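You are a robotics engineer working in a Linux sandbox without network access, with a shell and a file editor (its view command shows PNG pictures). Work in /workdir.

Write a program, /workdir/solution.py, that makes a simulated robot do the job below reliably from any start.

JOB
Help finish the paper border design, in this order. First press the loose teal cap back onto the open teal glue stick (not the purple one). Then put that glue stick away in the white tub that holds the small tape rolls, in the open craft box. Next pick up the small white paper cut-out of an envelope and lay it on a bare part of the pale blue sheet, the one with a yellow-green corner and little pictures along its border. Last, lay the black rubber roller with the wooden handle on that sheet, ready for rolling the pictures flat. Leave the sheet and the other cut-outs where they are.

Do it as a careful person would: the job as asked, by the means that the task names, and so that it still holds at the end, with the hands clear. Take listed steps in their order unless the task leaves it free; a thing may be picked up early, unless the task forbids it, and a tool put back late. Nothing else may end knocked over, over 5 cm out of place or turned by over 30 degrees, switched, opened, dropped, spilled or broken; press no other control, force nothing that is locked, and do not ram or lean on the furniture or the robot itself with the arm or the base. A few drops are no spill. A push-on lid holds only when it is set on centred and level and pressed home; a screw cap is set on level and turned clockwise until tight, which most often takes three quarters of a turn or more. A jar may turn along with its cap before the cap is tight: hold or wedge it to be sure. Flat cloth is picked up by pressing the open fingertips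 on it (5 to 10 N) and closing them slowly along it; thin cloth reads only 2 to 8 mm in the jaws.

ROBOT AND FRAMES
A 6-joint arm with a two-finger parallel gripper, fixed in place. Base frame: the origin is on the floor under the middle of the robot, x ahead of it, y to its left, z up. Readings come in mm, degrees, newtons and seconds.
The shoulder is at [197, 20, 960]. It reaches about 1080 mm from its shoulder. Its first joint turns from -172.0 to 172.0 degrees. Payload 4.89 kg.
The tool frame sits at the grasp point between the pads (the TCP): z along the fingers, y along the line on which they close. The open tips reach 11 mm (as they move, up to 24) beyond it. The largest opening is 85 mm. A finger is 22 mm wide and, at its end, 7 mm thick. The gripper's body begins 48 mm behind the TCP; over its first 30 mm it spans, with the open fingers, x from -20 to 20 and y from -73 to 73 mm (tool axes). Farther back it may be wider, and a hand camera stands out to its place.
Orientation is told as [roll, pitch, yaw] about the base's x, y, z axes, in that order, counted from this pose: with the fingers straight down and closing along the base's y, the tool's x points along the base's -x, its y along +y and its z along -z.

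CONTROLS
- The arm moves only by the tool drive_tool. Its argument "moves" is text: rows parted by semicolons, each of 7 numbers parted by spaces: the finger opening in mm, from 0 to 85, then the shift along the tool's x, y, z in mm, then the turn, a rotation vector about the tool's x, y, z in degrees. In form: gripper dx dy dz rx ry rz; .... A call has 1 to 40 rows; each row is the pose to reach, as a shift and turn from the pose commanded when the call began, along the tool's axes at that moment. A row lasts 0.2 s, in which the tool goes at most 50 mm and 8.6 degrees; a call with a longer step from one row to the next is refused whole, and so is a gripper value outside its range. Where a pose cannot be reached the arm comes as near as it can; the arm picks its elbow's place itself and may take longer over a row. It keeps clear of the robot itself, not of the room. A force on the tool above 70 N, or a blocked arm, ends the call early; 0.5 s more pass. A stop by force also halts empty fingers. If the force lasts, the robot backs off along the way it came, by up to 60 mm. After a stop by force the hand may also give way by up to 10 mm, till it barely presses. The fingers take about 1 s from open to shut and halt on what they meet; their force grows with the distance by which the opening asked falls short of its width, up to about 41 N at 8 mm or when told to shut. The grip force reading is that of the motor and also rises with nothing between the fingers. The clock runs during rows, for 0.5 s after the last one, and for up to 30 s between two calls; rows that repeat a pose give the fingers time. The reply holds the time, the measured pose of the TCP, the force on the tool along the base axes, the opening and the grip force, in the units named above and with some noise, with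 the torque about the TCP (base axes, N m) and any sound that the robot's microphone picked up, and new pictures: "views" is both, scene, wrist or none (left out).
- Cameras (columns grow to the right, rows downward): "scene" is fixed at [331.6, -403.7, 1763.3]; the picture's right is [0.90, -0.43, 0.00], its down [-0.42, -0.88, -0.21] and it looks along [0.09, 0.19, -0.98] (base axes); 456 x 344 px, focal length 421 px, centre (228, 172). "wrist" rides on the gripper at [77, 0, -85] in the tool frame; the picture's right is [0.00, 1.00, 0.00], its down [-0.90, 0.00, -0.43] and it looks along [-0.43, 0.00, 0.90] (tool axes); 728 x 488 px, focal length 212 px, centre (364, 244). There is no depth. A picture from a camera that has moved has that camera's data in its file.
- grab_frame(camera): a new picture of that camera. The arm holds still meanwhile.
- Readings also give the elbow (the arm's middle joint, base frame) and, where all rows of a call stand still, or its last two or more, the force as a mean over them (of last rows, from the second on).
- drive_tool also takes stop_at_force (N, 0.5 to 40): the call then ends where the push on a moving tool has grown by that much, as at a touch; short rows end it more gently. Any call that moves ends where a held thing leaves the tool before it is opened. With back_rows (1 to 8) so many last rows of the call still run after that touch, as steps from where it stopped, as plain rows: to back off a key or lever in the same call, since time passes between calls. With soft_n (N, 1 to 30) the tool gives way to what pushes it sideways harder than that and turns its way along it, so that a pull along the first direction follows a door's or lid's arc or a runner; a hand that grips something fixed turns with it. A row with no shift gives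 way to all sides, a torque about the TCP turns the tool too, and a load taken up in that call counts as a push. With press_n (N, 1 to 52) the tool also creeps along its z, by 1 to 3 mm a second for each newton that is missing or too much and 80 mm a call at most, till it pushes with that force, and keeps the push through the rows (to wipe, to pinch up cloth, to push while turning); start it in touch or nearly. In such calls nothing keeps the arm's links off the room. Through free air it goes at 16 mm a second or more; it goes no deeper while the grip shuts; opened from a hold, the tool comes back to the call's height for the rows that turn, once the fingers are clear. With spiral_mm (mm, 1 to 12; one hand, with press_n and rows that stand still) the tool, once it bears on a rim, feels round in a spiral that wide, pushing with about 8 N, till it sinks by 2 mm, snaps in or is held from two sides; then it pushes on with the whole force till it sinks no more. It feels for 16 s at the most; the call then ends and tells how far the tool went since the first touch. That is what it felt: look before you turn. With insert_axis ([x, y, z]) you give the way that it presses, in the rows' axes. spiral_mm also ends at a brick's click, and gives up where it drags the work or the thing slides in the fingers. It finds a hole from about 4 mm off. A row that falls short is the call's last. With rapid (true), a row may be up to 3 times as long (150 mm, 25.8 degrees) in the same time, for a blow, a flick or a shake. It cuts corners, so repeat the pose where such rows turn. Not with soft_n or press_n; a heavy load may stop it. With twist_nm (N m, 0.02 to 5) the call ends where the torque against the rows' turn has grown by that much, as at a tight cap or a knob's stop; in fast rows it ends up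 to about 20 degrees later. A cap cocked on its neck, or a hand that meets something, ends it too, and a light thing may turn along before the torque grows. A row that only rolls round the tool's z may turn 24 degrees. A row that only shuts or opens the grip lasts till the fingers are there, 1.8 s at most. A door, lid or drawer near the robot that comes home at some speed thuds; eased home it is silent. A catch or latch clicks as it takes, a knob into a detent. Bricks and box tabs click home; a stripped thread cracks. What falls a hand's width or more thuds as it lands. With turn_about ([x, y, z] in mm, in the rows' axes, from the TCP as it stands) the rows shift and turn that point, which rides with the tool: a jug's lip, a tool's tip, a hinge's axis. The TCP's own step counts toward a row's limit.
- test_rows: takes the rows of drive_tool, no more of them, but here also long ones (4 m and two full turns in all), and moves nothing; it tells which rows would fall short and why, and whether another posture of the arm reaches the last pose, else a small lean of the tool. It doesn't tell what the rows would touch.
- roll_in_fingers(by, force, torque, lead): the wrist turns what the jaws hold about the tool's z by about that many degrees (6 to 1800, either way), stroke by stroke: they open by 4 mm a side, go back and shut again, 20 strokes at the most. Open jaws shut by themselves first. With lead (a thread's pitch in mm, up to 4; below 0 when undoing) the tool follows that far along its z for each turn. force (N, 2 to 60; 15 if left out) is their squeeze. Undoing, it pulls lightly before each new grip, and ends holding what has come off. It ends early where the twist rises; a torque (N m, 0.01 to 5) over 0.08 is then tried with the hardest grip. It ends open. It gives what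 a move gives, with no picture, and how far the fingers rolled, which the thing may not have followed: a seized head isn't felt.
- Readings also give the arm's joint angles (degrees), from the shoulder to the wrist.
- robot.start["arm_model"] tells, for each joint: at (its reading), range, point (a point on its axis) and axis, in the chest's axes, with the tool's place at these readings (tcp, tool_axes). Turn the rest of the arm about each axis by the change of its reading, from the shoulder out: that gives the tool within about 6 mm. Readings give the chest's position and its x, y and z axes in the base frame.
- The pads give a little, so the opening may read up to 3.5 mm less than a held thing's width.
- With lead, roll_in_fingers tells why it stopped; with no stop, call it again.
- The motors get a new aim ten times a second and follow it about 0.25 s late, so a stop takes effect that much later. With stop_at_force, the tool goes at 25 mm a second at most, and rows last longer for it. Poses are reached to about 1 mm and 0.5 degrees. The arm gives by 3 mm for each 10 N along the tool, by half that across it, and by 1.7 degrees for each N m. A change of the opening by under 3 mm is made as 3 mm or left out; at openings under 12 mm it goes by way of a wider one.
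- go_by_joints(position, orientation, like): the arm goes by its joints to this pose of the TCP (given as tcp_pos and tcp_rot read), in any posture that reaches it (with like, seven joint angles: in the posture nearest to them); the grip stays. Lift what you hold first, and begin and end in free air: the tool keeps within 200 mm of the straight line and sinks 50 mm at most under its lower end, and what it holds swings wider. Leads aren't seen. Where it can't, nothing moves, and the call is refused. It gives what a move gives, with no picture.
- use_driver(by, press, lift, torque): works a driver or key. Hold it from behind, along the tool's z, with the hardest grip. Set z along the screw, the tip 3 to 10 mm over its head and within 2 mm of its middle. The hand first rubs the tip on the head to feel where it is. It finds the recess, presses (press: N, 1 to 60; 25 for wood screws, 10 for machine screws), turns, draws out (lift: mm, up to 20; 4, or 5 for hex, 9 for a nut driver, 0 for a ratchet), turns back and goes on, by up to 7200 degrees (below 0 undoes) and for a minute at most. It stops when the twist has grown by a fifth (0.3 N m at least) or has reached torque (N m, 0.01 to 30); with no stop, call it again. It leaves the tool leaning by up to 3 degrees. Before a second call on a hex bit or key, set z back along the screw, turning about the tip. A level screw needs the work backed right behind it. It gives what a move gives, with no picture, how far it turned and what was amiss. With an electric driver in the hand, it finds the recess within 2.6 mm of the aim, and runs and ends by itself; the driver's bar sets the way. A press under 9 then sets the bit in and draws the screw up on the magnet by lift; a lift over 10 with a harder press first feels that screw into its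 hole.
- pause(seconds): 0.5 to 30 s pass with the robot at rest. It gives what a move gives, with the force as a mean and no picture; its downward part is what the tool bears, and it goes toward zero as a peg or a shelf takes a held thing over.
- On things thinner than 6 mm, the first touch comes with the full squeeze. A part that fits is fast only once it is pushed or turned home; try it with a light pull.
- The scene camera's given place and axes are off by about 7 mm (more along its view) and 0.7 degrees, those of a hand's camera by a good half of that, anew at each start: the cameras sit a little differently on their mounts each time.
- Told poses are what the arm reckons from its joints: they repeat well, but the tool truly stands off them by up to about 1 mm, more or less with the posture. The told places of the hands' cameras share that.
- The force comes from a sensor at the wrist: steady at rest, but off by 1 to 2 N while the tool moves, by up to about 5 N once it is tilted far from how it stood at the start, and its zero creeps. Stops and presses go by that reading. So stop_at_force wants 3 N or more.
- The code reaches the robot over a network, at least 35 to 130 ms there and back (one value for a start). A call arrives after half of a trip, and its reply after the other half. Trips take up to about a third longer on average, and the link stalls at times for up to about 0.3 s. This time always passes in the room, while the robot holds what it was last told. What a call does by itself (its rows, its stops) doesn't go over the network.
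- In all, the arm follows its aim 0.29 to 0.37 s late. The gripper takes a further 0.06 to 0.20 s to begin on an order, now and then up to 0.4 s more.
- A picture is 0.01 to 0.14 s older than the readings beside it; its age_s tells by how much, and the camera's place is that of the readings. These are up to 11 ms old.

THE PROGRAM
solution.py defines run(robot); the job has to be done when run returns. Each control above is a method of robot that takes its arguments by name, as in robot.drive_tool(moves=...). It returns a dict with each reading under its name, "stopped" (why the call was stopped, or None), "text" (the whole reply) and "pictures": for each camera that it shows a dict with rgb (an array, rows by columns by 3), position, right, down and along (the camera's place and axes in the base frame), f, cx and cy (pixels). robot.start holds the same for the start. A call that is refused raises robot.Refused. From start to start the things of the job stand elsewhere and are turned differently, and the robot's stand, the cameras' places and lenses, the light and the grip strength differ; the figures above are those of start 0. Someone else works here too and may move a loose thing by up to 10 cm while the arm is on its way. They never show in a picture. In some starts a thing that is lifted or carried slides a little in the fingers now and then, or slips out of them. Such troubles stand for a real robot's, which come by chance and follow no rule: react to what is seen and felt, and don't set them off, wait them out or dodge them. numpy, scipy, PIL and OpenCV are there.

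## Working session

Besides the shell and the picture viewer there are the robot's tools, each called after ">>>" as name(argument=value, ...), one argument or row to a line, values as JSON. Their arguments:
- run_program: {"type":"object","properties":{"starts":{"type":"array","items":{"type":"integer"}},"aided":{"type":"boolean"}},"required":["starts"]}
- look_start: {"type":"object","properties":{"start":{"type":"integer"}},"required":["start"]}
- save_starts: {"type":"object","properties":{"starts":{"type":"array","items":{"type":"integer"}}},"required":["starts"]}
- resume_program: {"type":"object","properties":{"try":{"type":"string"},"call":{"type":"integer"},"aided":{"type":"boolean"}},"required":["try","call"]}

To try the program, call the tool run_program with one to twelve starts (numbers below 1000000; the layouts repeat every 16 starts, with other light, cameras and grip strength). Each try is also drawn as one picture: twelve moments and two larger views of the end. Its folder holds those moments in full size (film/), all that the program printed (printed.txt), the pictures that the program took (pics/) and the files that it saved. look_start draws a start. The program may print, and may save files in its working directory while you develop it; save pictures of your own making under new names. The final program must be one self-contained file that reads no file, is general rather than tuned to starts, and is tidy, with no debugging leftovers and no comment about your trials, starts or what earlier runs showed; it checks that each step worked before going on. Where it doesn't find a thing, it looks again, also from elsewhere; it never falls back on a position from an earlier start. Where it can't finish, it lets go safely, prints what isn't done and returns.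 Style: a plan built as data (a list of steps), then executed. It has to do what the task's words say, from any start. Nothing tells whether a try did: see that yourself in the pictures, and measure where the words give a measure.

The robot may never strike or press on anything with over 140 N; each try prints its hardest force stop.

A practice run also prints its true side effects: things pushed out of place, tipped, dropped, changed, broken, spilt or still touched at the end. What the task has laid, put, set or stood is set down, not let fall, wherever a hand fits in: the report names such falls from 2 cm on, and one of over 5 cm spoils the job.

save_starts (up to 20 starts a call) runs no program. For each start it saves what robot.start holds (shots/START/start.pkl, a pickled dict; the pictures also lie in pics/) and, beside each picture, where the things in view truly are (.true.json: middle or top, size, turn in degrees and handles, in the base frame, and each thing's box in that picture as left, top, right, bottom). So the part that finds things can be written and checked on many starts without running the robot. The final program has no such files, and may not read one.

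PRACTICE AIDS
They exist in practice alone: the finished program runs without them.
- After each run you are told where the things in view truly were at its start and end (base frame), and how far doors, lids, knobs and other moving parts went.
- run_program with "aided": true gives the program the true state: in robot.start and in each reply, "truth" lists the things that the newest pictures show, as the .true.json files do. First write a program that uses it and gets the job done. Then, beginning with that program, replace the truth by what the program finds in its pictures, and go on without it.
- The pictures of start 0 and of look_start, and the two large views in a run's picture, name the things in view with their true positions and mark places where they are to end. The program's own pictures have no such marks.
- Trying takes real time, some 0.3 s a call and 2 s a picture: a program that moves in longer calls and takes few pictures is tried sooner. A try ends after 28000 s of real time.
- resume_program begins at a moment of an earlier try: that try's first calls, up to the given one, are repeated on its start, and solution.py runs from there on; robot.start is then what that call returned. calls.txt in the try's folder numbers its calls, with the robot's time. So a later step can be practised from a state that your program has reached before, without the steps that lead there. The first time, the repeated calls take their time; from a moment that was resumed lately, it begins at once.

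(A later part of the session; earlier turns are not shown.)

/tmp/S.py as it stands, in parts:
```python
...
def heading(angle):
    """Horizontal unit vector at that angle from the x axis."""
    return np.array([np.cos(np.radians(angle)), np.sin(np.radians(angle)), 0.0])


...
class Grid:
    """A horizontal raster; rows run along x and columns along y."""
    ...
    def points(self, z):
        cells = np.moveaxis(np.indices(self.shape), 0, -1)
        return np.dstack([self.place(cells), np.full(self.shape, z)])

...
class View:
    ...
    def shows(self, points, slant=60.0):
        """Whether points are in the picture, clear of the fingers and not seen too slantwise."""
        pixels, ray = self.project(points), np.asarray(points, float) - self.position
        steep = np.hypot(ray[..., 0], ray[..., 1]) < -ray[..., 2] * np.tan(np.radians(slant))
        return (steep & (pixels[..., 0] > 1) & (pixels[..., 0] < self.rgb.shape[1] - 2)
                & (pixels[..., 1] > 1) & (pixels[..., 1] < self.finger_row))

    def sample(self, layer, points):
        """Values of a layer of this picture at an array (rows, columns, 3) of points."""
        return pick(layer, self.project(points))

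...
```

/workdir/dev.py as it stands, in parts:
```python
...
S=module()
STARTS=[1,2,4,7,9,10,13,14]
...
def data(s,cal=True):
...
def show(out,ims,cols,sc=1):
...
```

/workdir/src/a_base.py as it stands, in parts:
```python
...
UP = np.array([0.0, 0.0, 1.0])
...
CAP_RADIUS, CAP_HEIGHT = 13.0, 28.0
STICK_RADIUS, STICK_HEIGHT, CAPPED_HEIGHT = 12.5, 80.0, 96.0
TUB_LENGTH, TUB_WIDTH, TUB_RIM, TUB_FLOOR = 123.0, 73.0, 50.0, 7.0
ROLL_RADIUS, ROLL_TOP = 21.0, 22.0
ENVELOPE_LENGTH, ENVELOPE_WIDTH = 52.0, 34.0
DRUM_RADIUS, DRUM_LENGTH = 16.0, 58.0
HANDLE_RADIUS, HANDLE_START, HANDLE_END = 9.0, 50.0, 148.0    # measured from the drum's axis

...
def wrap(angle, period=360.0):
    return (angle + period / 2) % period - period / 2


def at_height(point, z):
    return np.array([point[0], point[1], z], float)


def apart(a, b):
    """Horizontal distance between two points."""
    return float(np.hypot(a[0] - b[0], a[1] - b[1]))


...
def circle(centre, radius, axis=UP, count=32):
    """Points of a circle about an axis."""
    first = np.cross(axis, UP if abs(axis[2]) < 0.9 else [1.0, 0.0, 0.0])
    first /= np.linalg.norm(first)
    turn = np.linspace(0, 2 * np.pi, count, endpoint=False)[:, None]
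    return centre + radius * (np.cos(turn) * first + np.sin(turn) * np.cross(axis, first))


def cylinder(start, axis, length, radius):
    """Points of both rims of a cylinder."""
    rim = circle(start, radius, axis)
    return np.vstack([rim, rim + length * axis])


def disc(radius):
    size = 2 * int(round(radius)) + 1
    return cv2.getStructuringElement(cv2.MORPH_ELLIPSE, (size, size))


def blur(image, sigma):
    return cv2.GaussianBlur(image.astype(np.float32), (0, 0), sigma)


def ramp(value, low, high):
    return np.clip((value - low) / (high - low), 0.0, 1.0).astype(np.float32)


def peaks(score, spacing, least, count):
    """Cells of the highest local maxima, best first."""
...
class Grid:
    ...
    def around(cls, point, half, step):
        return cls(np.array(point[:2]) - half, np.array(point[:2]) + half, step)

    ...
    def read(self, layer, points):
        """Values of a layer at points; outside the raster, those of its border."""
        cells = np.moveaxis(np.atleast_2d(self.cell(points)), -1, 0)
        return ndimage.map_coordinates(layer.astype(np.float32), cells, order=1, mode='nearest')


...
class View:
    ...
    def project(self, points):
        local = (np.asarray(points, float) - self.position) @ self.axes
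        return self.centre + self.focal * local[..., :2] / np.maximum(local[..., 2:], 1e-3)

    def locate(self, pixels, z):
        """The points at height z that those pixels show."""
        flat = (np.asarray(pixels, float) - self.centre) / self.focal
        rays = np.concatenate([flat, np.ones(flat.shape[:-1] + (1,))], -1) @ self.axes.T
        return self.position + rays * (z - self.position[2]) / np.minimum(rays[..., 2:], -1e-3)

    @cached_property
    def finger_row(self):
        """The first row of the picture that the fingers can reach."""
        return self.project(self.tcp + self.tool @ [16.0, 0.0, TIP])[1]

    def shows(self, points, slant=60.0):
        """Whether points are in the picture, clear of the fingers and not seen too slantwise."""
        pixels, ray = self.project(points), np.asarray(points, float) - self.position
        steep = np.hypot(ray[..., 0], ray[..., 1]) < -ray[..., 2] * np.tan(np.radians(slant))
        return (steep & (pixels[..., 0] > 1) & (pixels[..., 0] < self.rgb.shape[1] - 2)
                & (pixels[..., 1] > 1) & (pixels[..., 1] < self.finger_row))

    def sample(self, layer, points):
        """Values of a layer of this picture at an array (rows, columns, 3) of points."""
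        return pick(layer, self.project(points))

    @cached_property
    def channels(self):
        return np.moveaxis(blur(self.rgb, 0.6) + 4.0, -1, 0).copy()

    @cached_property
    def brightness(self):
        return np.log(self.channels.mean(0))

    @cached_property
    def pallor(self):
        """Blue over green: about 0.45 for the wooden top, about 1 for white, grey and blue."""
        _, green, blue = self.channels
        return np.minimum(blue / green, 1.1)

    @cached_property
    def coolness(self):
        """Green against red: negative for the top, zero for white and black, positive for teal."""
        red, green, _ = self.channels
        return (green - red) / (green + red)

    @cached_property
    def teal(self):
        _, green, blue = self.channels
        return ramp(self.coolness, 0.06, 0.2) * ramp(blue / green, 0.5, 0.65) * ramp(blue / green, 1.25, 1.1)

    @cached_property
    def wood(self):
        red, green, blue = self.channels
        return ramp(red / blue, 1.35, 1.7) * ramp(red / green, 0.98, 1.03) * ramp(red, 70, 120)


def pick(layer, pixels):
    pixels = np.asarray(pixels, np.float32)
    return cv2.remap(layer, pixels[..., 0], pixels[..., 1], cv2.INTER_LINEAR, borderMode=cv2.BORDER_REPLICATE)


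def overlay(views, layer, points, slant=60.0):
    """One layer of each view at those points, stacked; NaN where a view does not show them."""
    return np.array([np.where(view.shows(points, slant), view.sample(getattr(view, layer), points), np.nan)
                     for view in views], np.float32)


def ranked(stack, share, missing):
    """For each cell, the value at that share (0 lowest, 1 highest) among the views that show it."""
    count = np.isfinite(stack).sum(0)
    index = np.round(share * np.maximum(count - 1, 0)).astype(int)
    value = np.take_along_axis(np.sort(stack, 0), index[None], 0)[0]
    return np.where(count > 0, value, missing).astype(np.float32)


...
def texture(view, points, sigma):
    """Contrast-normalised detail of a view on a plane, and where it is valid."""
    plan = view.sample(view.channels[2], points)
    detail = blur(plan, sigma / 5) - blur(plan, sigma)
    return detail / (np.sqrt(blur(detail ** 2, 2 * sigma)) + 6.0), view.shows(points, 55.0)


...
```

View /workdir/v/a.png

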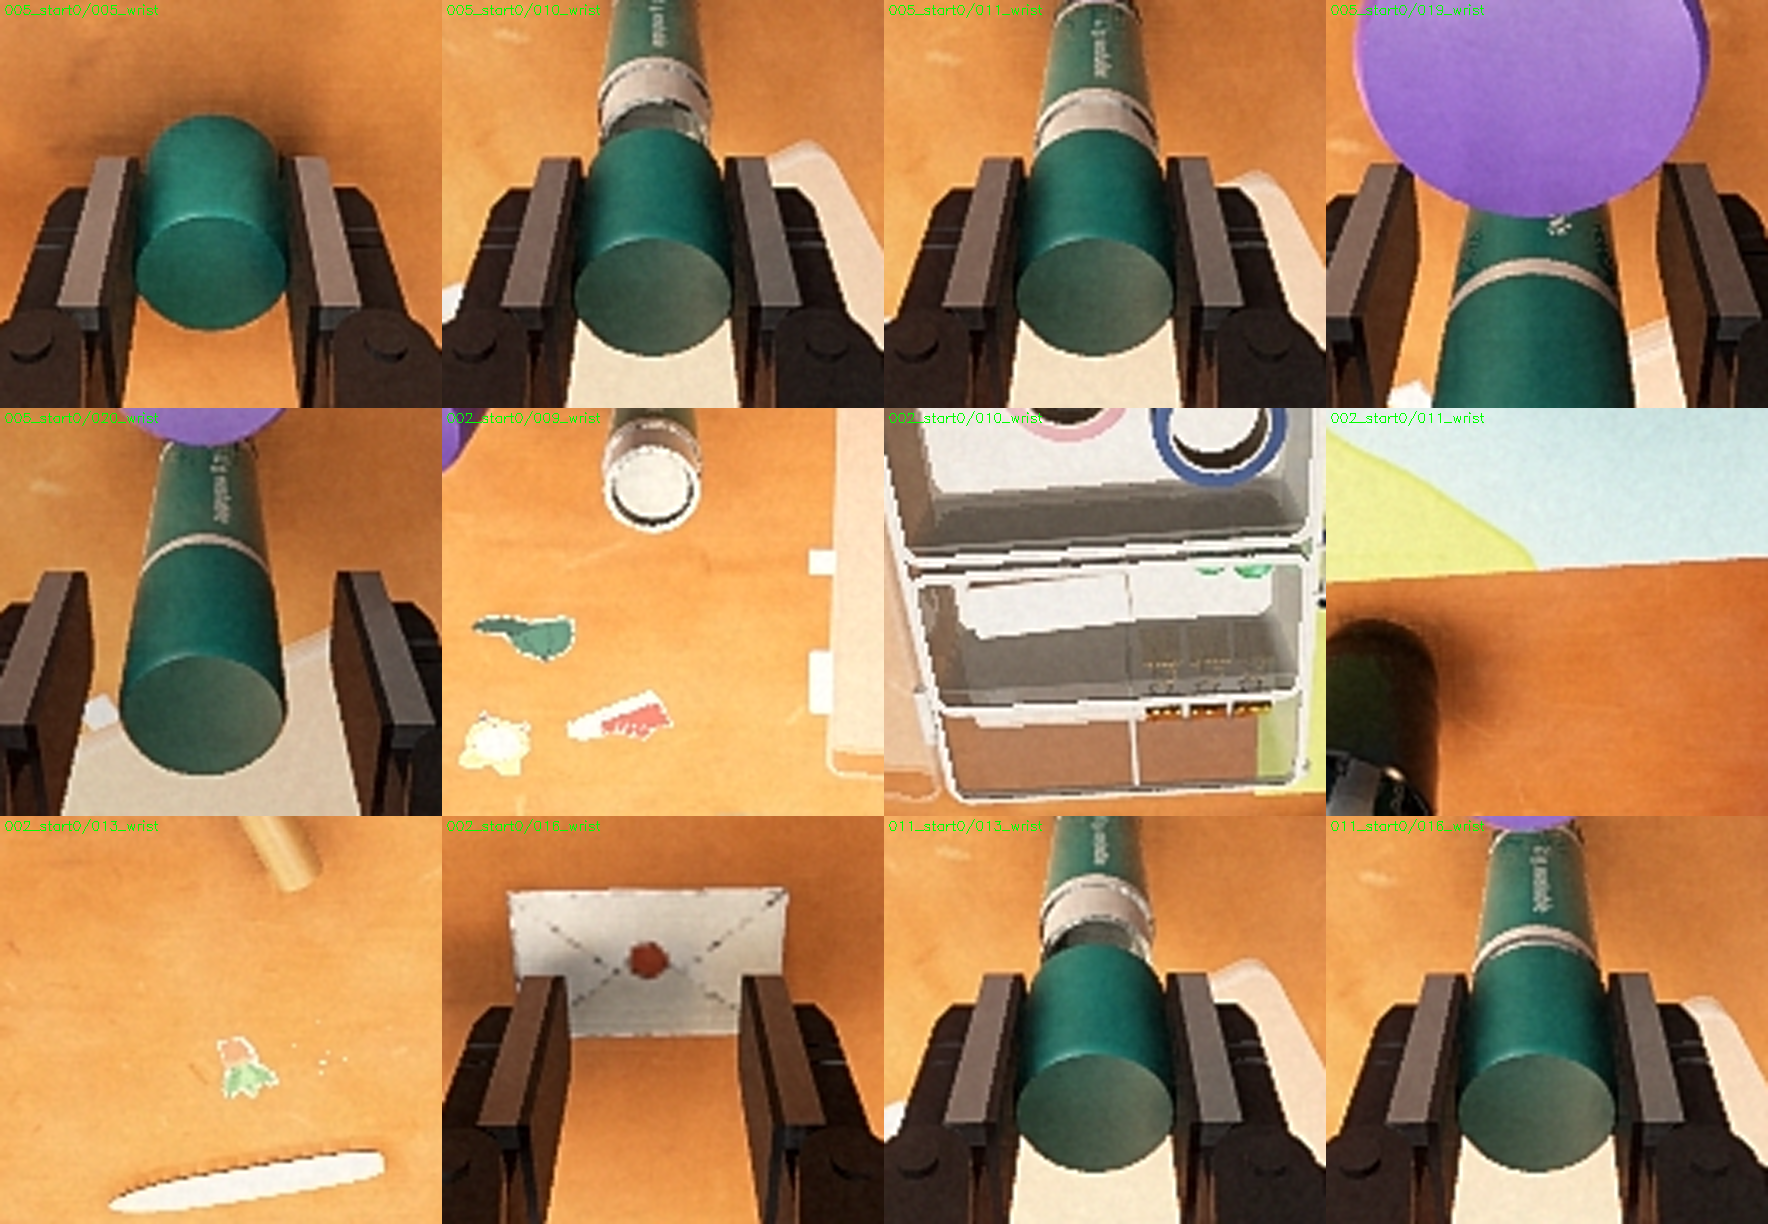

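```bash
cd /workdir; cat > t_tub.py <<'E'
from dev import *
ims=[]
for s in STARTS:
    V,T,o,mount=data(s); c=np.array([483,-97,0])+o
    g=S.Grid(c[:2]-[58,85],c[:2]+[62,85],.4); P=g.points(800.)
    for v in V['tub'][:1]:
        im=v.sample(v.rgb,P)
        ims.append(im)
        if s in(1,13,9,10):
            ims.append(V['tub'][1].sample(V['tub'][1].rgb,P))
    t=T['tape tub'][0]
show('v/a.png',ims,4)
print(t)
E
python3 t_tub.py
```

```text
{'name': 'tape tub', 'centre': [433.0, -147.0, 777.0], 'size': [123.0, 73.0, 46.0], 'yaw': -86.0, 'tilt': 0, 'foot_top_z': [754.0, 800.0]}
```

View /workdir/v/a.png

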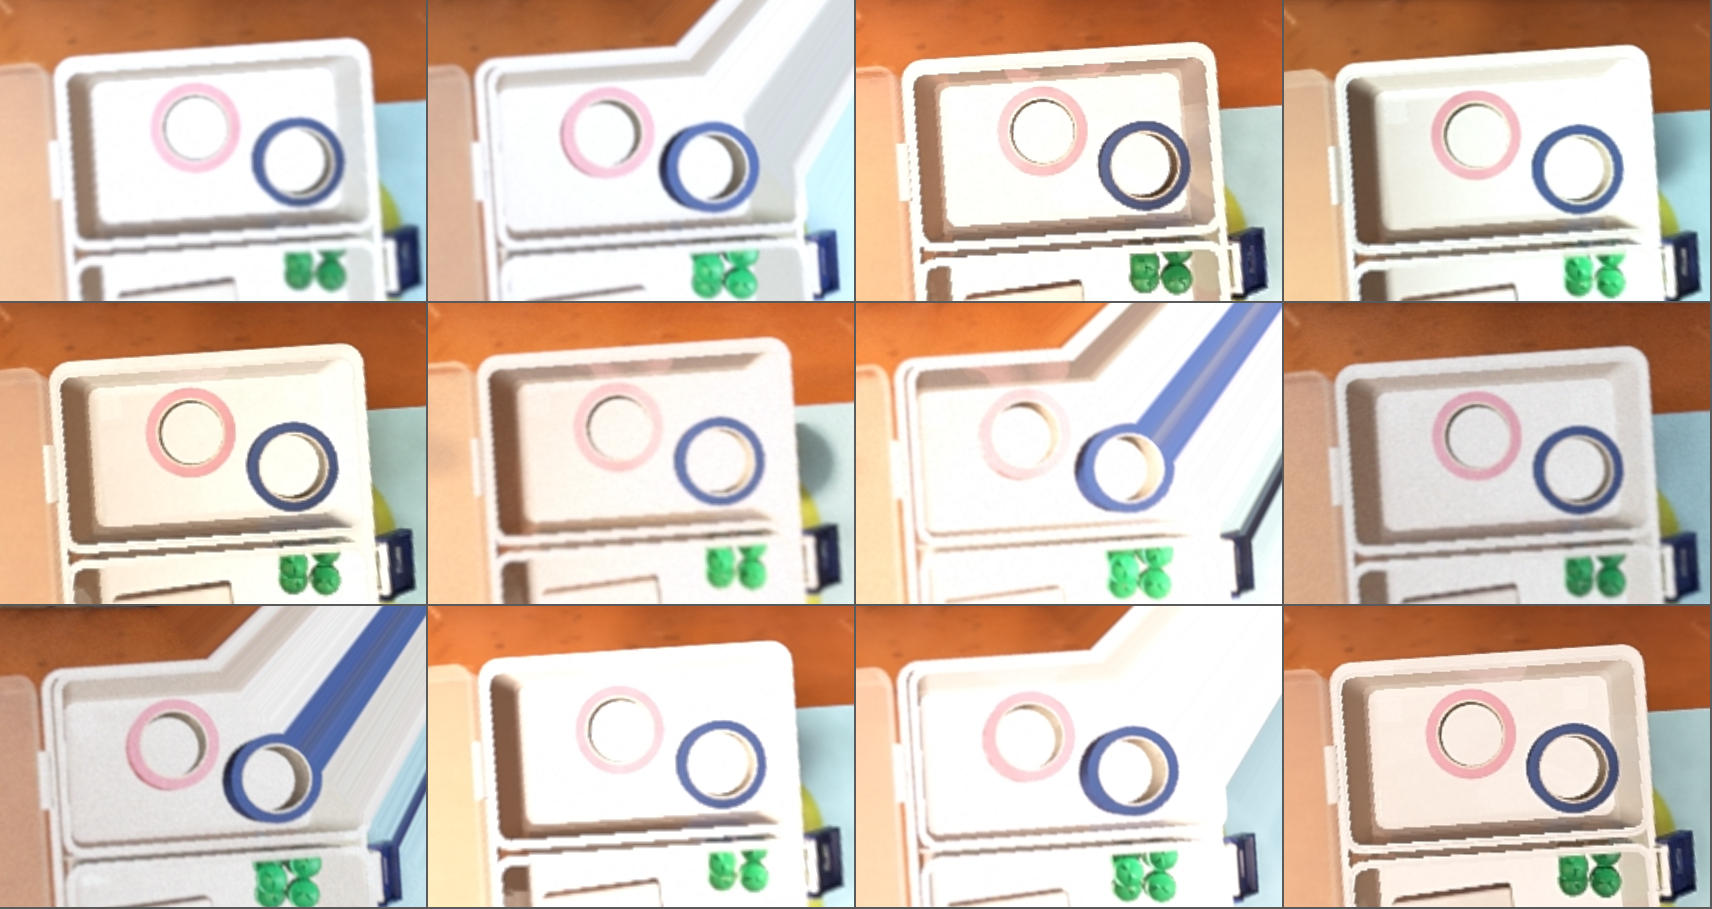

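```bash
cd /workdir; cat > t_rol.py <<'E'
from dev import *
ims=[]
for s in STARTS:
    V,T,o,mount=data(s); r=T['rubber roller'][0]; d=T['roller drum'][0]
    u=S.heading(r['yaw']); w=np.cross(S.UP,u); c=np.array(d['centre'],float)
    a,b=np.meshgrid(np.arange(30,-170,-.5),np.arange(-50,50,.5))
    P=c+a[...,None]*u+b[...,None]*w; P[...,2]=766+a*7/150
    vs=sorted(V['roller']+V['survey'],key=lambda v:(-v.shows(P).mean().round(1),np.linalg.norm(v.position-r['centre'])))
    for v in vs[:2]:
        im=v.sample(v.rgb,P).copy()
        for k in range(0,400,20): im[:4+4*(k%100==60),k]=0
        ims.append(im)
show('v/a.png',ims,4)
print(r,d)
E
python3 t_rol.py
```

```text
{'name': 'rubber roller', 'centre': [469.0, -796.0, 762.0], 'size': [146.0, 72.0, 23.0], 'yaw': 157.0, 'tilt': 1, 'foot_top_z': [750.0, 775.0]} {'name': 'roller drum', 'centre': [407.0, -771.0, 766.0], 'moves': 'turns', 'axis': [-0.38, -0.92, 0.0], 'pivot': [407.0, -771.0, 766.0], 'now': 2.9, 'shut_open': [0.0, 360.0]}
```

View /workdir/v/a.png

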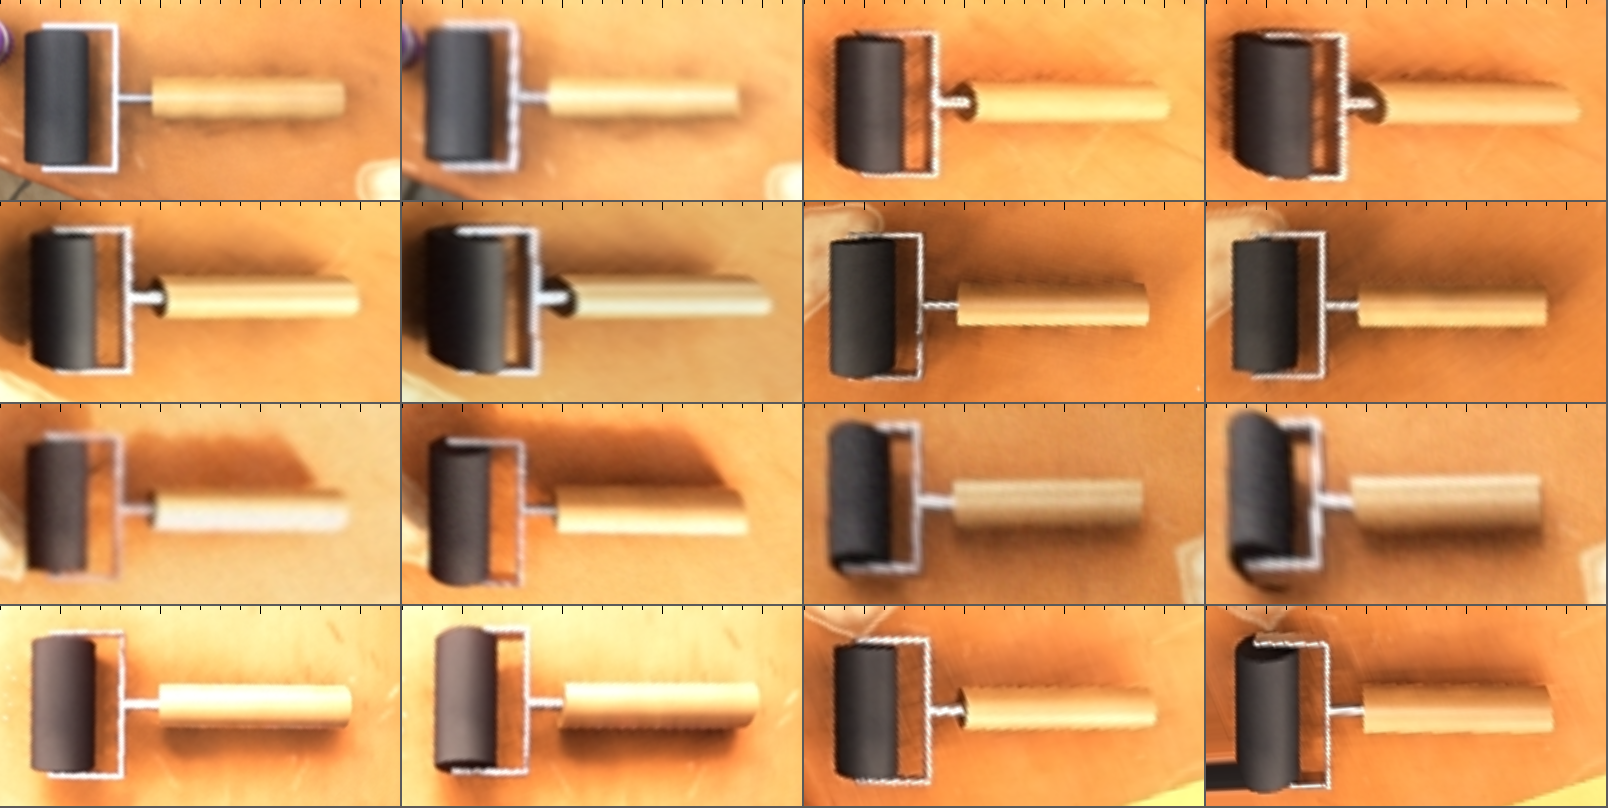

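```bash
cd /workdir; python3 - <<'E'
import re
s=open('src/a_base.py').read()
s=s.replace("DRUM_RADIUS, DRUM_LENGTH = 16.0, 58.0\nHANDLE_RADIUS, HANDLE_START, HANDLE_END = 9.0, 50.0, 148.0    # measured from the drum's axis",
"DRUM_RADIUS, DRUM_LENGTH, FRAME_WIDTH = 16.0, 65.0, 70.0\nCROSSBAR, HANDLE_START, HANDLE_END = 29.0, 47.0, 143.0    # distances from the drum's axle\nHANDLE_RADIUS = 10.5")
s=s.replace("STICK_RADIUS, STICK_HEIGHT, CAPPED_HEIGHT = 12.5, 80.0, 96.0","STICK_RADIUS, STICK_SHOULDER, STICK_HEIGHT, CAPPED_HEIGHT = 12.5, 68.0, 80.0, 96.0")
a=s.index("    @cached_property\n    def channels"); b=s.index("def pick(")
s=s[:a]+'''    @cached_property
    def channels(self):
        return np.moveaxis(blur(self.rgb, 0.6) + 4.0, -1, 0).copy()

    @cached_property
    def unred(self):
        """High on black and teal, low on wood and white."""
        return 1.0 - self.channels[0] / 255.0

    @cached_property
    def blue(self):
        """High on white, low on wood and on the floor."""
        return self.channels[2] / 255.0

    @cached_property
    def light(self):
        return np.log(self.channels[1])

    @cached_property
    def pallor(self):
        """Blue over green: about 0.5 for wood, about 1 for white and grey, more for blue and purple."""
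        _, green, blue = self.channels
        return blue / green

    @cached_property
    def coolness(self):
        """Green against red: negative for wood, zero for white and black, positive for teal."""
        red, green, _ = self.channels
        return (green - red) / (green + red)

    @cached_property
    def teal(self):
        return ramp(self.coolness, 0.02, 0.16) * ramp(self.pallor, 0.5, 0.65) * ramp(self.pallor, 1.12, 1.04)

    @cached_property
    def navy(self):
        return ramp(self.pallor, 1.1, 1.3) * ramp(self.coolness, -0.03, 0.05)

    @cached_property
    def lime(self):
        return ramp(self.pallor, 0.8, 0.7) * ramp(self.coolness, -0.07, -0.03) * ramp(self.unred, 0.6, 0.45)

    @cached_property
    def dark(self):
        red = self.channels[0]
        return ramp(red / np.percentile(red[:int(self.finger_row)], 75), 0.62, 0.42)

    @cached_property
    def black(self):
        return self.dark * ramp(np.abs(self.coolness + 0.06), 0.26, 0.18) * ramp(self.pallor, 1.35, 1.2)

    @cached_property
    def deep(self):
        """Dark or strongly coloured: neither wood nor paper."""
        return np.maximum.reduce([self.dark, self.teal, ramp(self.pallor, 1.1, 1.25)])


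'''+s[b:]
s=s.replace("plan = view.sample(view.channels[2], points)","plan = view.sample(view.blue, points)").replace("+ 6.0), view.shows","+ 0.024), view.shows")
open('src/a_base.py','w').write(s)
E
cat > src/b_see.py <<'E'
# ---------------------------------------------------------------- fitting shapes to pictures

def outline(view, body, count=72):
    """Evenly spaced pixels on the outline of a convex body, and the outward normals there."""
    pixels = view.project(body)
    corners = pixels[cv2.convexHull(pixels.astype(np.float32), returnPoints=False)[:, 0]]
    sides = np.roll(corners, -1, 0) - corners
    lengths = np.linalg.norm(sides, axis=1) + 1e-9
    ends = np.cumsum(lengths)
    along = (np.arange(count) + 0.5) / count * ends[-1]
    side = np.searchsorted(ends, along)
    directions = sides[side] / lengths[side, None]
    return corners[side] + directions * (along - ends[side] + lengths[side])[:, None], directions[:, ::-1] * [1, -1]


def contrast(views, layer, body, reach, ends_only=False):
    """By how much a layer is higher just inside a body's outline than just outside it."""
    steps = []
    for view in views:
        pixels, normals = outline(view, body)
        if ends_only:
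            pixels, normals = (part[np.abs(normals[:, 1]) > 0.7] for part in (pixels, normals))
        inside, outside = pick(getattr(view, layer), [pixels - reach * normals, pixels + reach * normals])
        steps.append(inside - outside)
    return float(np.concatenate(steps).mean()) if steps else 0.0


def climb(score, start, steps, reaches=(3.0, 1.2)):
    """The parameters near `start` with the highest score(parameters, reach), from coarse to fine."""
    best, steps = np.array(start, float), np.array(steps, float)
    for reach in reaches:
        simplex = np.vstack([best, best + np.diag(steps * reach / reaches[0])])
        best = minimize(lambda values: -score(values, reach), best, method='Nelder-Mead',
                        options={'initial_simplex': simplex, 'xatol': 0.03, 'fatol': 1e-4, 'maxfev': 300}).x
    return best


def showing(views, points, most=4):
    """The nearest of the views that show all those points."""
    middle = np.mean(np.atleast_2d(points), 0)
    views = [view for view in views if view.shows(points).all()]
    return sorted(views, key=lambda view: np.linalg.norm(view.position - middle))[:most]


def overlap(views, layer, body, cover=None):
    """Intersection over union of a body's silhouette and a layer, leaving out what `cover` hides."""
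    both = either = 0.0
    for view in views:
        def silhouette(points):
            mask = np.zeros(view.rgb.shape[:2], np.uint8)
            return cv2.fillConvexPoly(mask, np.int32(outline(view, points)[0] * 16), 1, shift=4)
        mask = silhouette(body)
        window = cv2.dilate(mask, disc(8.0 * view.focal / np.linalg.norm(view.position - body.mean(0)))) > 0
        if cover is not None:
            window &= silhouette(cover) == 0
        values = getattr(view, layer)[window]
        both += np.minimum(values, mask[window]).sum()
        either += np.maximum(values, mask[window]).sum()
    return both / max(either, 30.0)


def rectangle(centre, angle, length, width, count=1):
    """Points along the border of a horizontal rectangle, `count` to a side."""
    corners = np.array([[1, 1], [-1, 1], [-1, -1], [1, -1], [1, 1]]) * [length / 2, width / 2]
    border = np.vstack([np.linspace(a, b, count, endpoint=False) for a, b in zip(corners, corners[1:])])
    return centre + border @ [heading(angle), heading(angle + 90)]


def mean_layer(views, layer, points):
    stack = overlay(views, layer, points)
    return np.nansum(stack, 0) / np.maximum(np.isfinite(stack).sum(0), 1)


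# ---------------------------------------------------------------- the things

class Rod(namedtuple('Rod', 'centre axis length')):
    """The cap or the glue stick."""

    @property
    def standing(self):
        return abs(self.axis[2]) > 0.7

    def body(self, radius=CAP_RADIUS):
        return cylinder(self.centre - self.axis * self.length / 2, self.axis, self.length, radius)


Flat = namedtuple('Flat', 'centre angle')
Tub = namedtuple('Tub', 'centre angle rolls')


class Roller(namedtuple('Roller', 'drum angle')):
    """`drum` is the middle of the drum; `angle` is the heading from there to the handle."""

    def spine(self, distance):
        sag = (DRUM_RADIUS - HANDLE_RADIUS) / HANDLE_END
        return self.drum + np.multiply.outer(distance, heading(self.angle) - sag * UP)

    def drum_body(self):
        axle = heading(self.angle + 90)
        return cylinder(self.drum - axle * DRUM_LENGTH / 2, axle, DRUM_LENGTH, DRUM_RADIUS)

    def handle_body(self):
        start, end = self.spine(HANDLE_START), self.spine(HANDLE_END)
        return cylinder(start, (end - start) / np.linalg.norm(end - start), HANDLE_END - HANDLE_START, HANDLE_RADIUS)

    def footprint(self):
        return np.vstack([rectangle(self.spine((CROSSBAR - DRUM_RADIUS) / 2), self.angle,
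                                    CROSSBAR + DRUM_RADIUS, FRAME_WIDTH, 4),
                          rectangle(self.spine((CROSSBAR + HANDLE_END) / 2), self.angle,
                                    HANDLE_END - CROSSBAR, 2 * HANDLE_RADIUS, 6)])


def find_rod(views, grid, z, length, open_neck=False):
    """The teal cylinder of that length, standing or lying on the plane at z, that fits best; or None."""
    best, best_fit = None, 0.6
    for standing in (True, False):
        level = z + (length / 2 if standing else CAP_RADIUS)

        def rod(values):
            return Rod(at_height(values, level), UP if standing else heading(values[2]), length)

        likely = blur(mean_layer(views, 'teal', grid.points(level)), 7.0 / grid.step)
        for cell in peaks(likely, 25.0 / grid.step, 0.25, 6):
            place = grid.place(cell)
            near = showing(views, at_height(place, level))

            def score(values, reach):
                return contrast(near, 'teal', rod(values).body(), reach)

            starts = [place] if standing else [[*place, angle] for angle in range(0, 180, 15)]
            start = max(starts, key=lambda values: score(values, 3.0))
            found = rod(climb(score, start, [5.0, 5.0, 10.0][:len(start)], (5.0, 2.0)))
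            neck = None
            if open_neck and standing:
                neck = cylinder(at_height(found.centre, z + length), UP, STICK_HEIGHT - length, CAP_RADIUS)
            fit = overlap(near, 'teal', found.body(), neck)
            if fit > best_fit:
                best, best_fit = found, fit
    return best


def centre_of_neck(view, guess):
    """The middle of the rings that the open stick's top shows from above; None if there are none."""
    turn = np.radians(np.arange(0, 360, 6))
    spokes = np.stack([np.cos(turn), np.sin(turn), 0 * turn], -1) * np.arange(6.0, 14.5, 0.5)[:, None, None]

    def profile(place):
        return view.sample(view.blue, at_height(place, guess[2]) + spokes)

    def symmetry(place, _reach=None):
        return float((np.diff(profile(place).mean(1)) ** 2).sum())

    start = max(Grid.around(guess, 8.0, 1.0).points(0.0).reshape(-1, 3)[:, :2], key=symmetry)
    place = climb(lambda values, reach: 100 * symmetry(values), start, [0.5, 0.5], (1.0,))
    slopes = np.diff(profile(place), axis=0)
    round_enough = symmetry(place) > 0.55 * (slopes ** 2).mean(1).sum()
    white = np.median(view.sample(view.pallor, at_height(place, guess[2]) + 0.5 * spokes))
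    return at_height(place, guess[2]) if round_enough and 0.75 < white < 1.15 else None


def find_rings(views, grid, z, layer, sign, least, count):
    """Middles of tape rolls: rings on which sign * layer is higher than inside and outside them."""
    plan = blur(sign * mean_layer(views, layer, grid.points(z + ROLL_TOP)), 1.0 / grid.step)
    spokes = []
    for angle in range(0, 360, 15):
        inner, ring, outer = (ndimage.shift(plan, -radius / grid.step * heading(angle)[:2], order=1, mode='nearest')
                              for radius in (ROLL_RADIUS - 12, ROLL_RADIUS - 3, ROLL_RADIUS + 4))
        spokes.append(ring - np.maximum(inner, outer))
    score = blur(np.sort(spokes, 0)[4:14].mean(0), 1.0 / grid.step)
    return [at_height(grid.place(cell), z + ROLL_TOP) for cell in peaks(score, 36.0 / grid.step, least, count)]


def find_tub(views, near, z):
    """The tub round the tape rolls that lie near that point, or None."""
    rolls = find_rings(views, Grid.around(near, 100.0, 1.0), z, 'light', -1.0, 0.02, 4)
    if not rolls:
        return None
    grid = Grid.around(np.mean(rolls, 0), 130.0, 1.0)
    plan = blur(mean_layer(views, 'light', grid.points(z + TUB_RIM)), 0.7)

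    def rims(centres, angle):
        outer, rim, inner = (rectangle(np.zeros(3), angle, TUB_LENGTH - less, TUB_WIDTH - less, 14)
                             for less in (-4.0, 3.0, 10.0))
        outer, rim, inner = (grid.read(plan, centres[:, None] + border) for border in (outer, rim, inner))
        return (np.tanh((rim - inner) / 0.15) + np.tanh((rim - outer) / 0.15)).mean(1)

    best = (0.35, None, None)
    centres = Grid.around(np.mean(rolls, 0), 50.0, 1.5).points(0.0).reshape(-1, 3)
    for angle in np.arange(0.0, 180.0, 2.0):
        local = np.abs((np.array(rolls) - centres[:, None]) @ np.array([heading(angle), heading(angle + 90)]).T)
        fitting = centres[(local < np.array([TUB_LENGTH, TUB_WIDTH]) / 2 - ROLL_RADIUS + 2).all((1, 2))]
        if len(fitting):
            scores = rims(fitting, angle)
            best = max(best, (scores.max(), fitting[scores.argmax()], angle), key=lambda entry: entry[0])
    if best[1] is None:
        return None
    x, y, angle = climb(lambda values, _: rims(at_height(values, 0.0)[None], values[2])[0],
                        [*best[1][:2], best[2]], [1.0, 1.0, 1.0], (1.0,))
    return Tub(np.array([x, y, z + TUB_FLOOR]), angle, rolls)


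def free_spot(tub):
    """The place on the tub's floor that is farthest from its walls and from the rolls."""
    axes = np.array([heading(tub.angle), heading(tub.angle + 90)])
    half = np.array([TUB_LENGTH, TUB_WIDTH]) / 2 - 3.0
    local = Grid(-half, half, 0.5).points(0.0).reshape(-1, 3)[:, :2]
    places = tub.centre + local @ axes
    room = (half - np.abs(local)).min(1)
    for roll in tub.rolls:
        room = np.minimum(room, np.linalg.norm((places - roll)[:, :2], axis=1) - ROLL_RADIUS)
    return places[room.argmax()]


def find_envelope(views, grid, z, on_wood=True):
    """A white rectangle of the envelope's size with a red seal in its middle, or None."""
    points = grid.points(z + 0.5)
    redness = -ranked(overlay(views, 'coolness', points), 0.25, -1.0)
    band = disc(14.0 / grid.step)
    cv2.circle(band, (len(band) // 2,) * 2, int(round(7.0 / grid.step)), 0, -1)
    seal = blur(redness, 1.5 / grid.step) - cv2.dilate(blur(np.abs(redness), 1.5 / grid.step), band)
    best, best_fit = None, 0.0
    for cell in peaks(seal, 12.0 / grid.step, 0.02, 8):
        dot = at_height(grid.place(cell), z + 0.5)
        near = showing(views, dot, 3)

        def border(values, less=0.0):
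            return rectangle(at_height(values, dot[2]), values[2], ENVELOPE_LENGTH - less, ENVELOPE_WIDTH - less, 8)

        def score(values, reach):
            return contrast(near, 'blue', border(values), reach)

        values = max(([*dot[:2], angle] for angle in range(0, 180, 6)), key=lambda start: score(start, 2.0))
        if on_wood:
            values = climb(score, values, [1.5, 1.5, 4.0], (2.0, 1.2))
        paper = np.abs(grid.read(redness, border(values, 10.0))).max() < 0.16
        edge = score(values, 2.0) - 0.08 if on_wood else 1.0
        if near and paper and apart(values, dot) < 4.0 and seal[cell] * edge > best_fit:
            best, best_fit = Flat(at_height(values, z), values[2]), seal[cell] * edge
    return best


def find_roller(views, grid, z):
    """A black drum with a wire frame and a wooden handle on one side, or None."""
    level = z + DRUM_RADIUS
    black = ranked(overlay(views, 'black', grid.points(level)), 0.3, 0.0)
    likely = blur(black, 10.0 / grid.step) - blur(black, 35.0 / grid.step)
    best, best_fit = None, 0.55
    for cell in peaks(likely, 35.0 / grid.step, 0.2, 8):
        place = at_height(grid.place(cell), level)
        near = showing(views, place, 3)

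        def roller(values):
            return Roller(at_height(values, level), values[2])

        def drum(values, reach):
            return contrast(near, 'black', roller(values).drum_body(), reach)

        def frame(values):
            across = np.outer(np.linspace(-28.0, 28.0, 15), heading(values[2] + 90))
            lines = roller(values).spine(CROSSBAR + np.array([-5.0, 0.0, 5.0]))[:, None] + across
            before, wire, after = np.mean([view.sample(view.blue, lines) for view in near], 0)
            return float(np.median(wire - np.maximum(before, after)))

        def whole(values, reach):
            handle = roller(values).handle_body()
            seen = showing(near, handle)
            return (contrast(near, 'unred', roller(values).drum_body(), reach) + frame(values)
                    + 2 * contrast(seen, 'coolness', handle, reach) + 0.5 * contrast(seen, 'blue', handle, reach))

        if not near:
            continue
        start = max(([*place[:2], angle] for angle in range(0, 180, 10)), key=lambda values: drum(values, 4.0))
        start = climb(drum, start, [5.0, 5.0, 8.0], (5.0, 2.0))
        values = max((climb(whole, start + [0, 0, turn], [1.5, 1.5, 3.0], (2.5, 1.5)) for turn in (0, 180)),
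                     key=lambda values: whole(values, 1.5))
        fit = overlap(near, 'black', roller(values).drum_body())
        if fit > best_fit and frame(values) > 0.02:
            best, best_fit = roller(values), fit
    return best


def find_edge(view, point, normal):
    """A point and the outward heading of the table's edge near a guess of them; None if it is not seen."""
    along, across = np.arange(-70.0, 71.0, 4.0), np.arange(-16.0, 16.1, 0.5)
    points = point + along[:, None, None] * heading(normal + 90) + across[:, None] * heading(normal)
    red, _, blue = (view.sample(channel, points) for channel in view.channels)
    drop = -np.gradient(blur(red - blue, 1.0), axis=1)
    clean = view.shows(points).all(1) & (drop.max(1) > 0.5 * np.median(drop.max(1)))
    along, offset = along[clean], across[drop.argmax(1)][clean]
    if len(along) < 12:
        return None
    line = least_squares(lambda v: v[0] + v[1] * along - offset, [np.median(offset), 0.0], loss='cauchy', f_scale=0.7)
    if np.median(np.abs(line.fun)) > 1.0:
        return None
    return Flat(point + line.x[0] * heading(normal), normal - np.degrees(np.arctan(line.x[1])))


# ---------------------------------------------------------------- the table

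def largest_part(mask):
    labels, count = ndimage.label(mask)
    return labels == 1 + np.argmax(ndimage.sum_labels(mask, labels, np.arange(1, max(count, 1) + 1)))


class Chart:
    """What a set of views shows of the table: its top, what lies on it and what stands tall on it."""

    def __init__(self, views, z):
        nadirs = np.array([view.position for view in views])
        self.views, self.z = views, z
        self.grid = Grid(nadirs.min(0) - 260, nadirs.max(0) + 260, 2.0)
        points = self.grid.points(z)
        # Glare and overexposure only make wood paler, so the least pale view of a spot is the truest.
        self.pallor = ranked(overlay(views, 'pallor', points), 0.0, 2.0)
        wood = self.pallor < np.percentile(self.pallor[self.pallor < 1.5], 15) + 0.2
        wood &= ranked(overlay(views, 'dark', points), 0.5, 1.0) < 0.5
        wood &= ranked(overlay(views, 'coolness', points), 0.0, 0.0) < -0.05
        surface = largest_part(cv2.morphologyEx(np.uint8(wood), cv2.MORPH_OPEN, disc(4)) > 0)
        self.hull = cv2.convexHull(cv2.findNonZero(np.uint8(surface)))
        self.top = cv2.fillConvexPoly(np.zeros(wood.shape, np.uint8), self.hull, 1) > 0
        inner = cv2.erode(np.uint8(self.top), disc(4)) > 0
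        scraps = cv2.morphologyEx(np.minimum(self.pallor, 1.0), cv2.MORPH_TOPHAT, disc(20)) > 0.1
        self.clutter = inner & (scraps | ~wood) | (self.pallor > 1.9)
        foot, head = (ranked(overlay(views, 'deep', self.grid.points(z + up), 70.0), 0.2, 0.0) > 0.5 for up in (15, 60))
        self.tall = inner & (cv2.morphologyEx(np.uint8(foot & head), cv2.MORPH_OPEN, disc(2)) > 0)

    def distance(self, mask):
        """Distance of each cell from a mask; negative inside it."""
        outside, inside = (cv2.distanceTransform(np.uint8(part), cv2.DIST_L2, 5) for part in (~mask, mask))
        return np.clip((outside - inside) * self.grid.step, -500.0, 500.0)

    def covered(self, points, margin):
        """The cells within a margin of the convex hull of some points."""
        hull = cv2.convexHull(np.int32(np.round(self.grid.cell(points)[:, ::-1])))
        mask = cv2.fillConvexPoly(np.zeros(self.grid.shape, np.uint8), hull, 1)
        return cv2.dilate(mask, disc(margin / self.grid.step)) > 0

    def bare_sheet(self):
        """The cells of the bare part of the pale sheet that has a yellow-green corner, or None."""
        points = self.grid.points(self.z)
        detail = []
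        for view in self.views:
            plan = view.sample(np.log(view.channels).transpose(1, 2, 0).copy(), points)
            edges = np.abs(blur(plan, 0.8) - blur(plan, 2.5)).max(-1)
            detail.append(np.where(view.shows(points), edges, np.nan))
        plain = ranked(np.array(detail), 0.5, 1.0) < 0.025
        pale = plain & (self.pallor > 0.82) & (self.pallor < 1.25) & (cv2.dilate(np.uint8(self.top), disc(3)) > 0)
        lime = ranked(overlay(self.views, 'lime', points), 0.5, 0.0) > 0.5
        labels, count = ndimage.label(cv2.morphologyEx(np.uint8(pale), cv2.MORPH_OPEN, disc(9)))
        best, best_fit = None, 0.0
        for part in (labels == label for label in range(1, count + 1)):
            distance = self.distance(part)
            corner = min((lime & (distance < 20.0)).sum(), 150)
            if distance.min() < -45.0 and corner > 30 and -distance.min() * corner > best_fit:
                best, best_fit = part, -distance.min() * corner
        return best
E
cat > t_see.py <<'E'
from dev import *
np.set_printoptions(precision=1,suppress=True)
ims=[]
for s in STARTS:
    V,T,o,mount=data(s); vs=V['survey']+V['cal'][:3]; z=750.; t=time.time()
    C=S.Chart(vs,z); bare=C.bare_sheet(); t1=time.time()
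    cap=S.find_rod(vs,C.grid,z,28.); st=S.find_rod(vs,C.grid,z,68.,True); t2=time.time()
    env=S.find_envelope(vs,C.grid,z); ro=S.find_roller(vs,C.grid,z); rings=S.find_rings(vs,C.grid,z,'navy',1.,.1,3); t3=time.time()
    d=lambda a,b:None if a is None else (np.array(a)[:2]-o[:2]-b)
    r=T['rubber roller'][0]
    print(s,'%.1f %.1f %.1f'%(t1-t,t2-t1,t3-t2),'cap',cap and (d(cap.centre,[850,-300]),cap.standing),'stick',st and (d(st.centre,[485,-355]),st.standing),'env',env and (d(env.centre,[715,-304]),round(env.angle)),'roll',ro and (ro.drum[:2]-T['roller drum'][0]['centre'][:2],round(S.wrap(ro.angle-r['yaw']-180),1)),'rings',[d(x,[491,-59]) for x in rings])
    im=np.dstack([C.top*.25+C.clutter*.4+C.tall*.35,C.top*.25+C.clutter*.4*~C.tall,C.top*.25+(bare if bare is not None else 0)*.7]); ims.append(im)
show('v/a.png',ims,3,.9)
E
python3 t_see.py
```

```text
1 2.0 1.7 3.2 cap (array([-366.9,  -52.1]), np.True_) stick (array([-1.9,  2.9]), np.True_) env (array([0.6, 1.4]), 82) roll (array([1.2, 0.4]), np.float64(0.3)) rings [array([0.6, 1.2])]
2 1.8 1.7 3.2 cap (array([ 4. , -3.3]), np.False_) stick (array([-0.3,  0.3]), np.True_) env (array([ 1.5, -3.2]), 82) roll (array([ 4.4, -5. ]), np.float64(-1.1)) rings [array([ 1.1, -3. ])]
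4 1.9 2.3 4.1 cap (array([-363.8,  -54.8]), np.True_) stick (array([1.7, 0.2]), np.True_) env (array([ 2.6, -0.5]), 82) roll None rings [array([ 1.7, -1.5])]
7 1.9 1.9 4.1 cap (array([-365.9,  -55.6]), np.True_) stick (array([-1.1, -0.5]), np.True_) env (array([ 0.8, -1.6]), 82) roll (array([ 0.6, -0.9]), np.float64(-0.3)) rings [array([ 1.4, -2.9])]
9 1.9 1.7 4.1 cap None stick (array([-4.5,  0.6]), np.True_) env (array([-2.4, -2.2]), 82) roll (array([ 0.3, -1.3]), np.float64(-1.1)) rings [array([-1.9, -6. ])]
10 1.5 1.9 4.4 cap (array([-309.6,  248.4]), np.False_) stick (array([-1.6,  1. ]), np.True_) env (array([ 1.9, -1. ]), 82) roll (array([2.1, 0.9]), np.float64(0.8)) rings [array([ 0.5, -1. ])]
13 1.8 1.8 3.8 cap (array([-369.2,  -55. ]), np.True_) stick (array([-4.5,  0.2]), np.True_) env (array([-1.7, -1.6]), 82) roll None rings [array([-2.5, -3.6])]
14 1.8 1.9 4.0 cap (array([-367.2,  -56. ]), np.True_) stick (array([-2.1, -1. ]), np.True_) env (array([ 0.3, -2.7]), 82) roll (array([ 1.4, -2.3]), np.float64(1.0)) rings [array([ 0.3, -2.6])]
```

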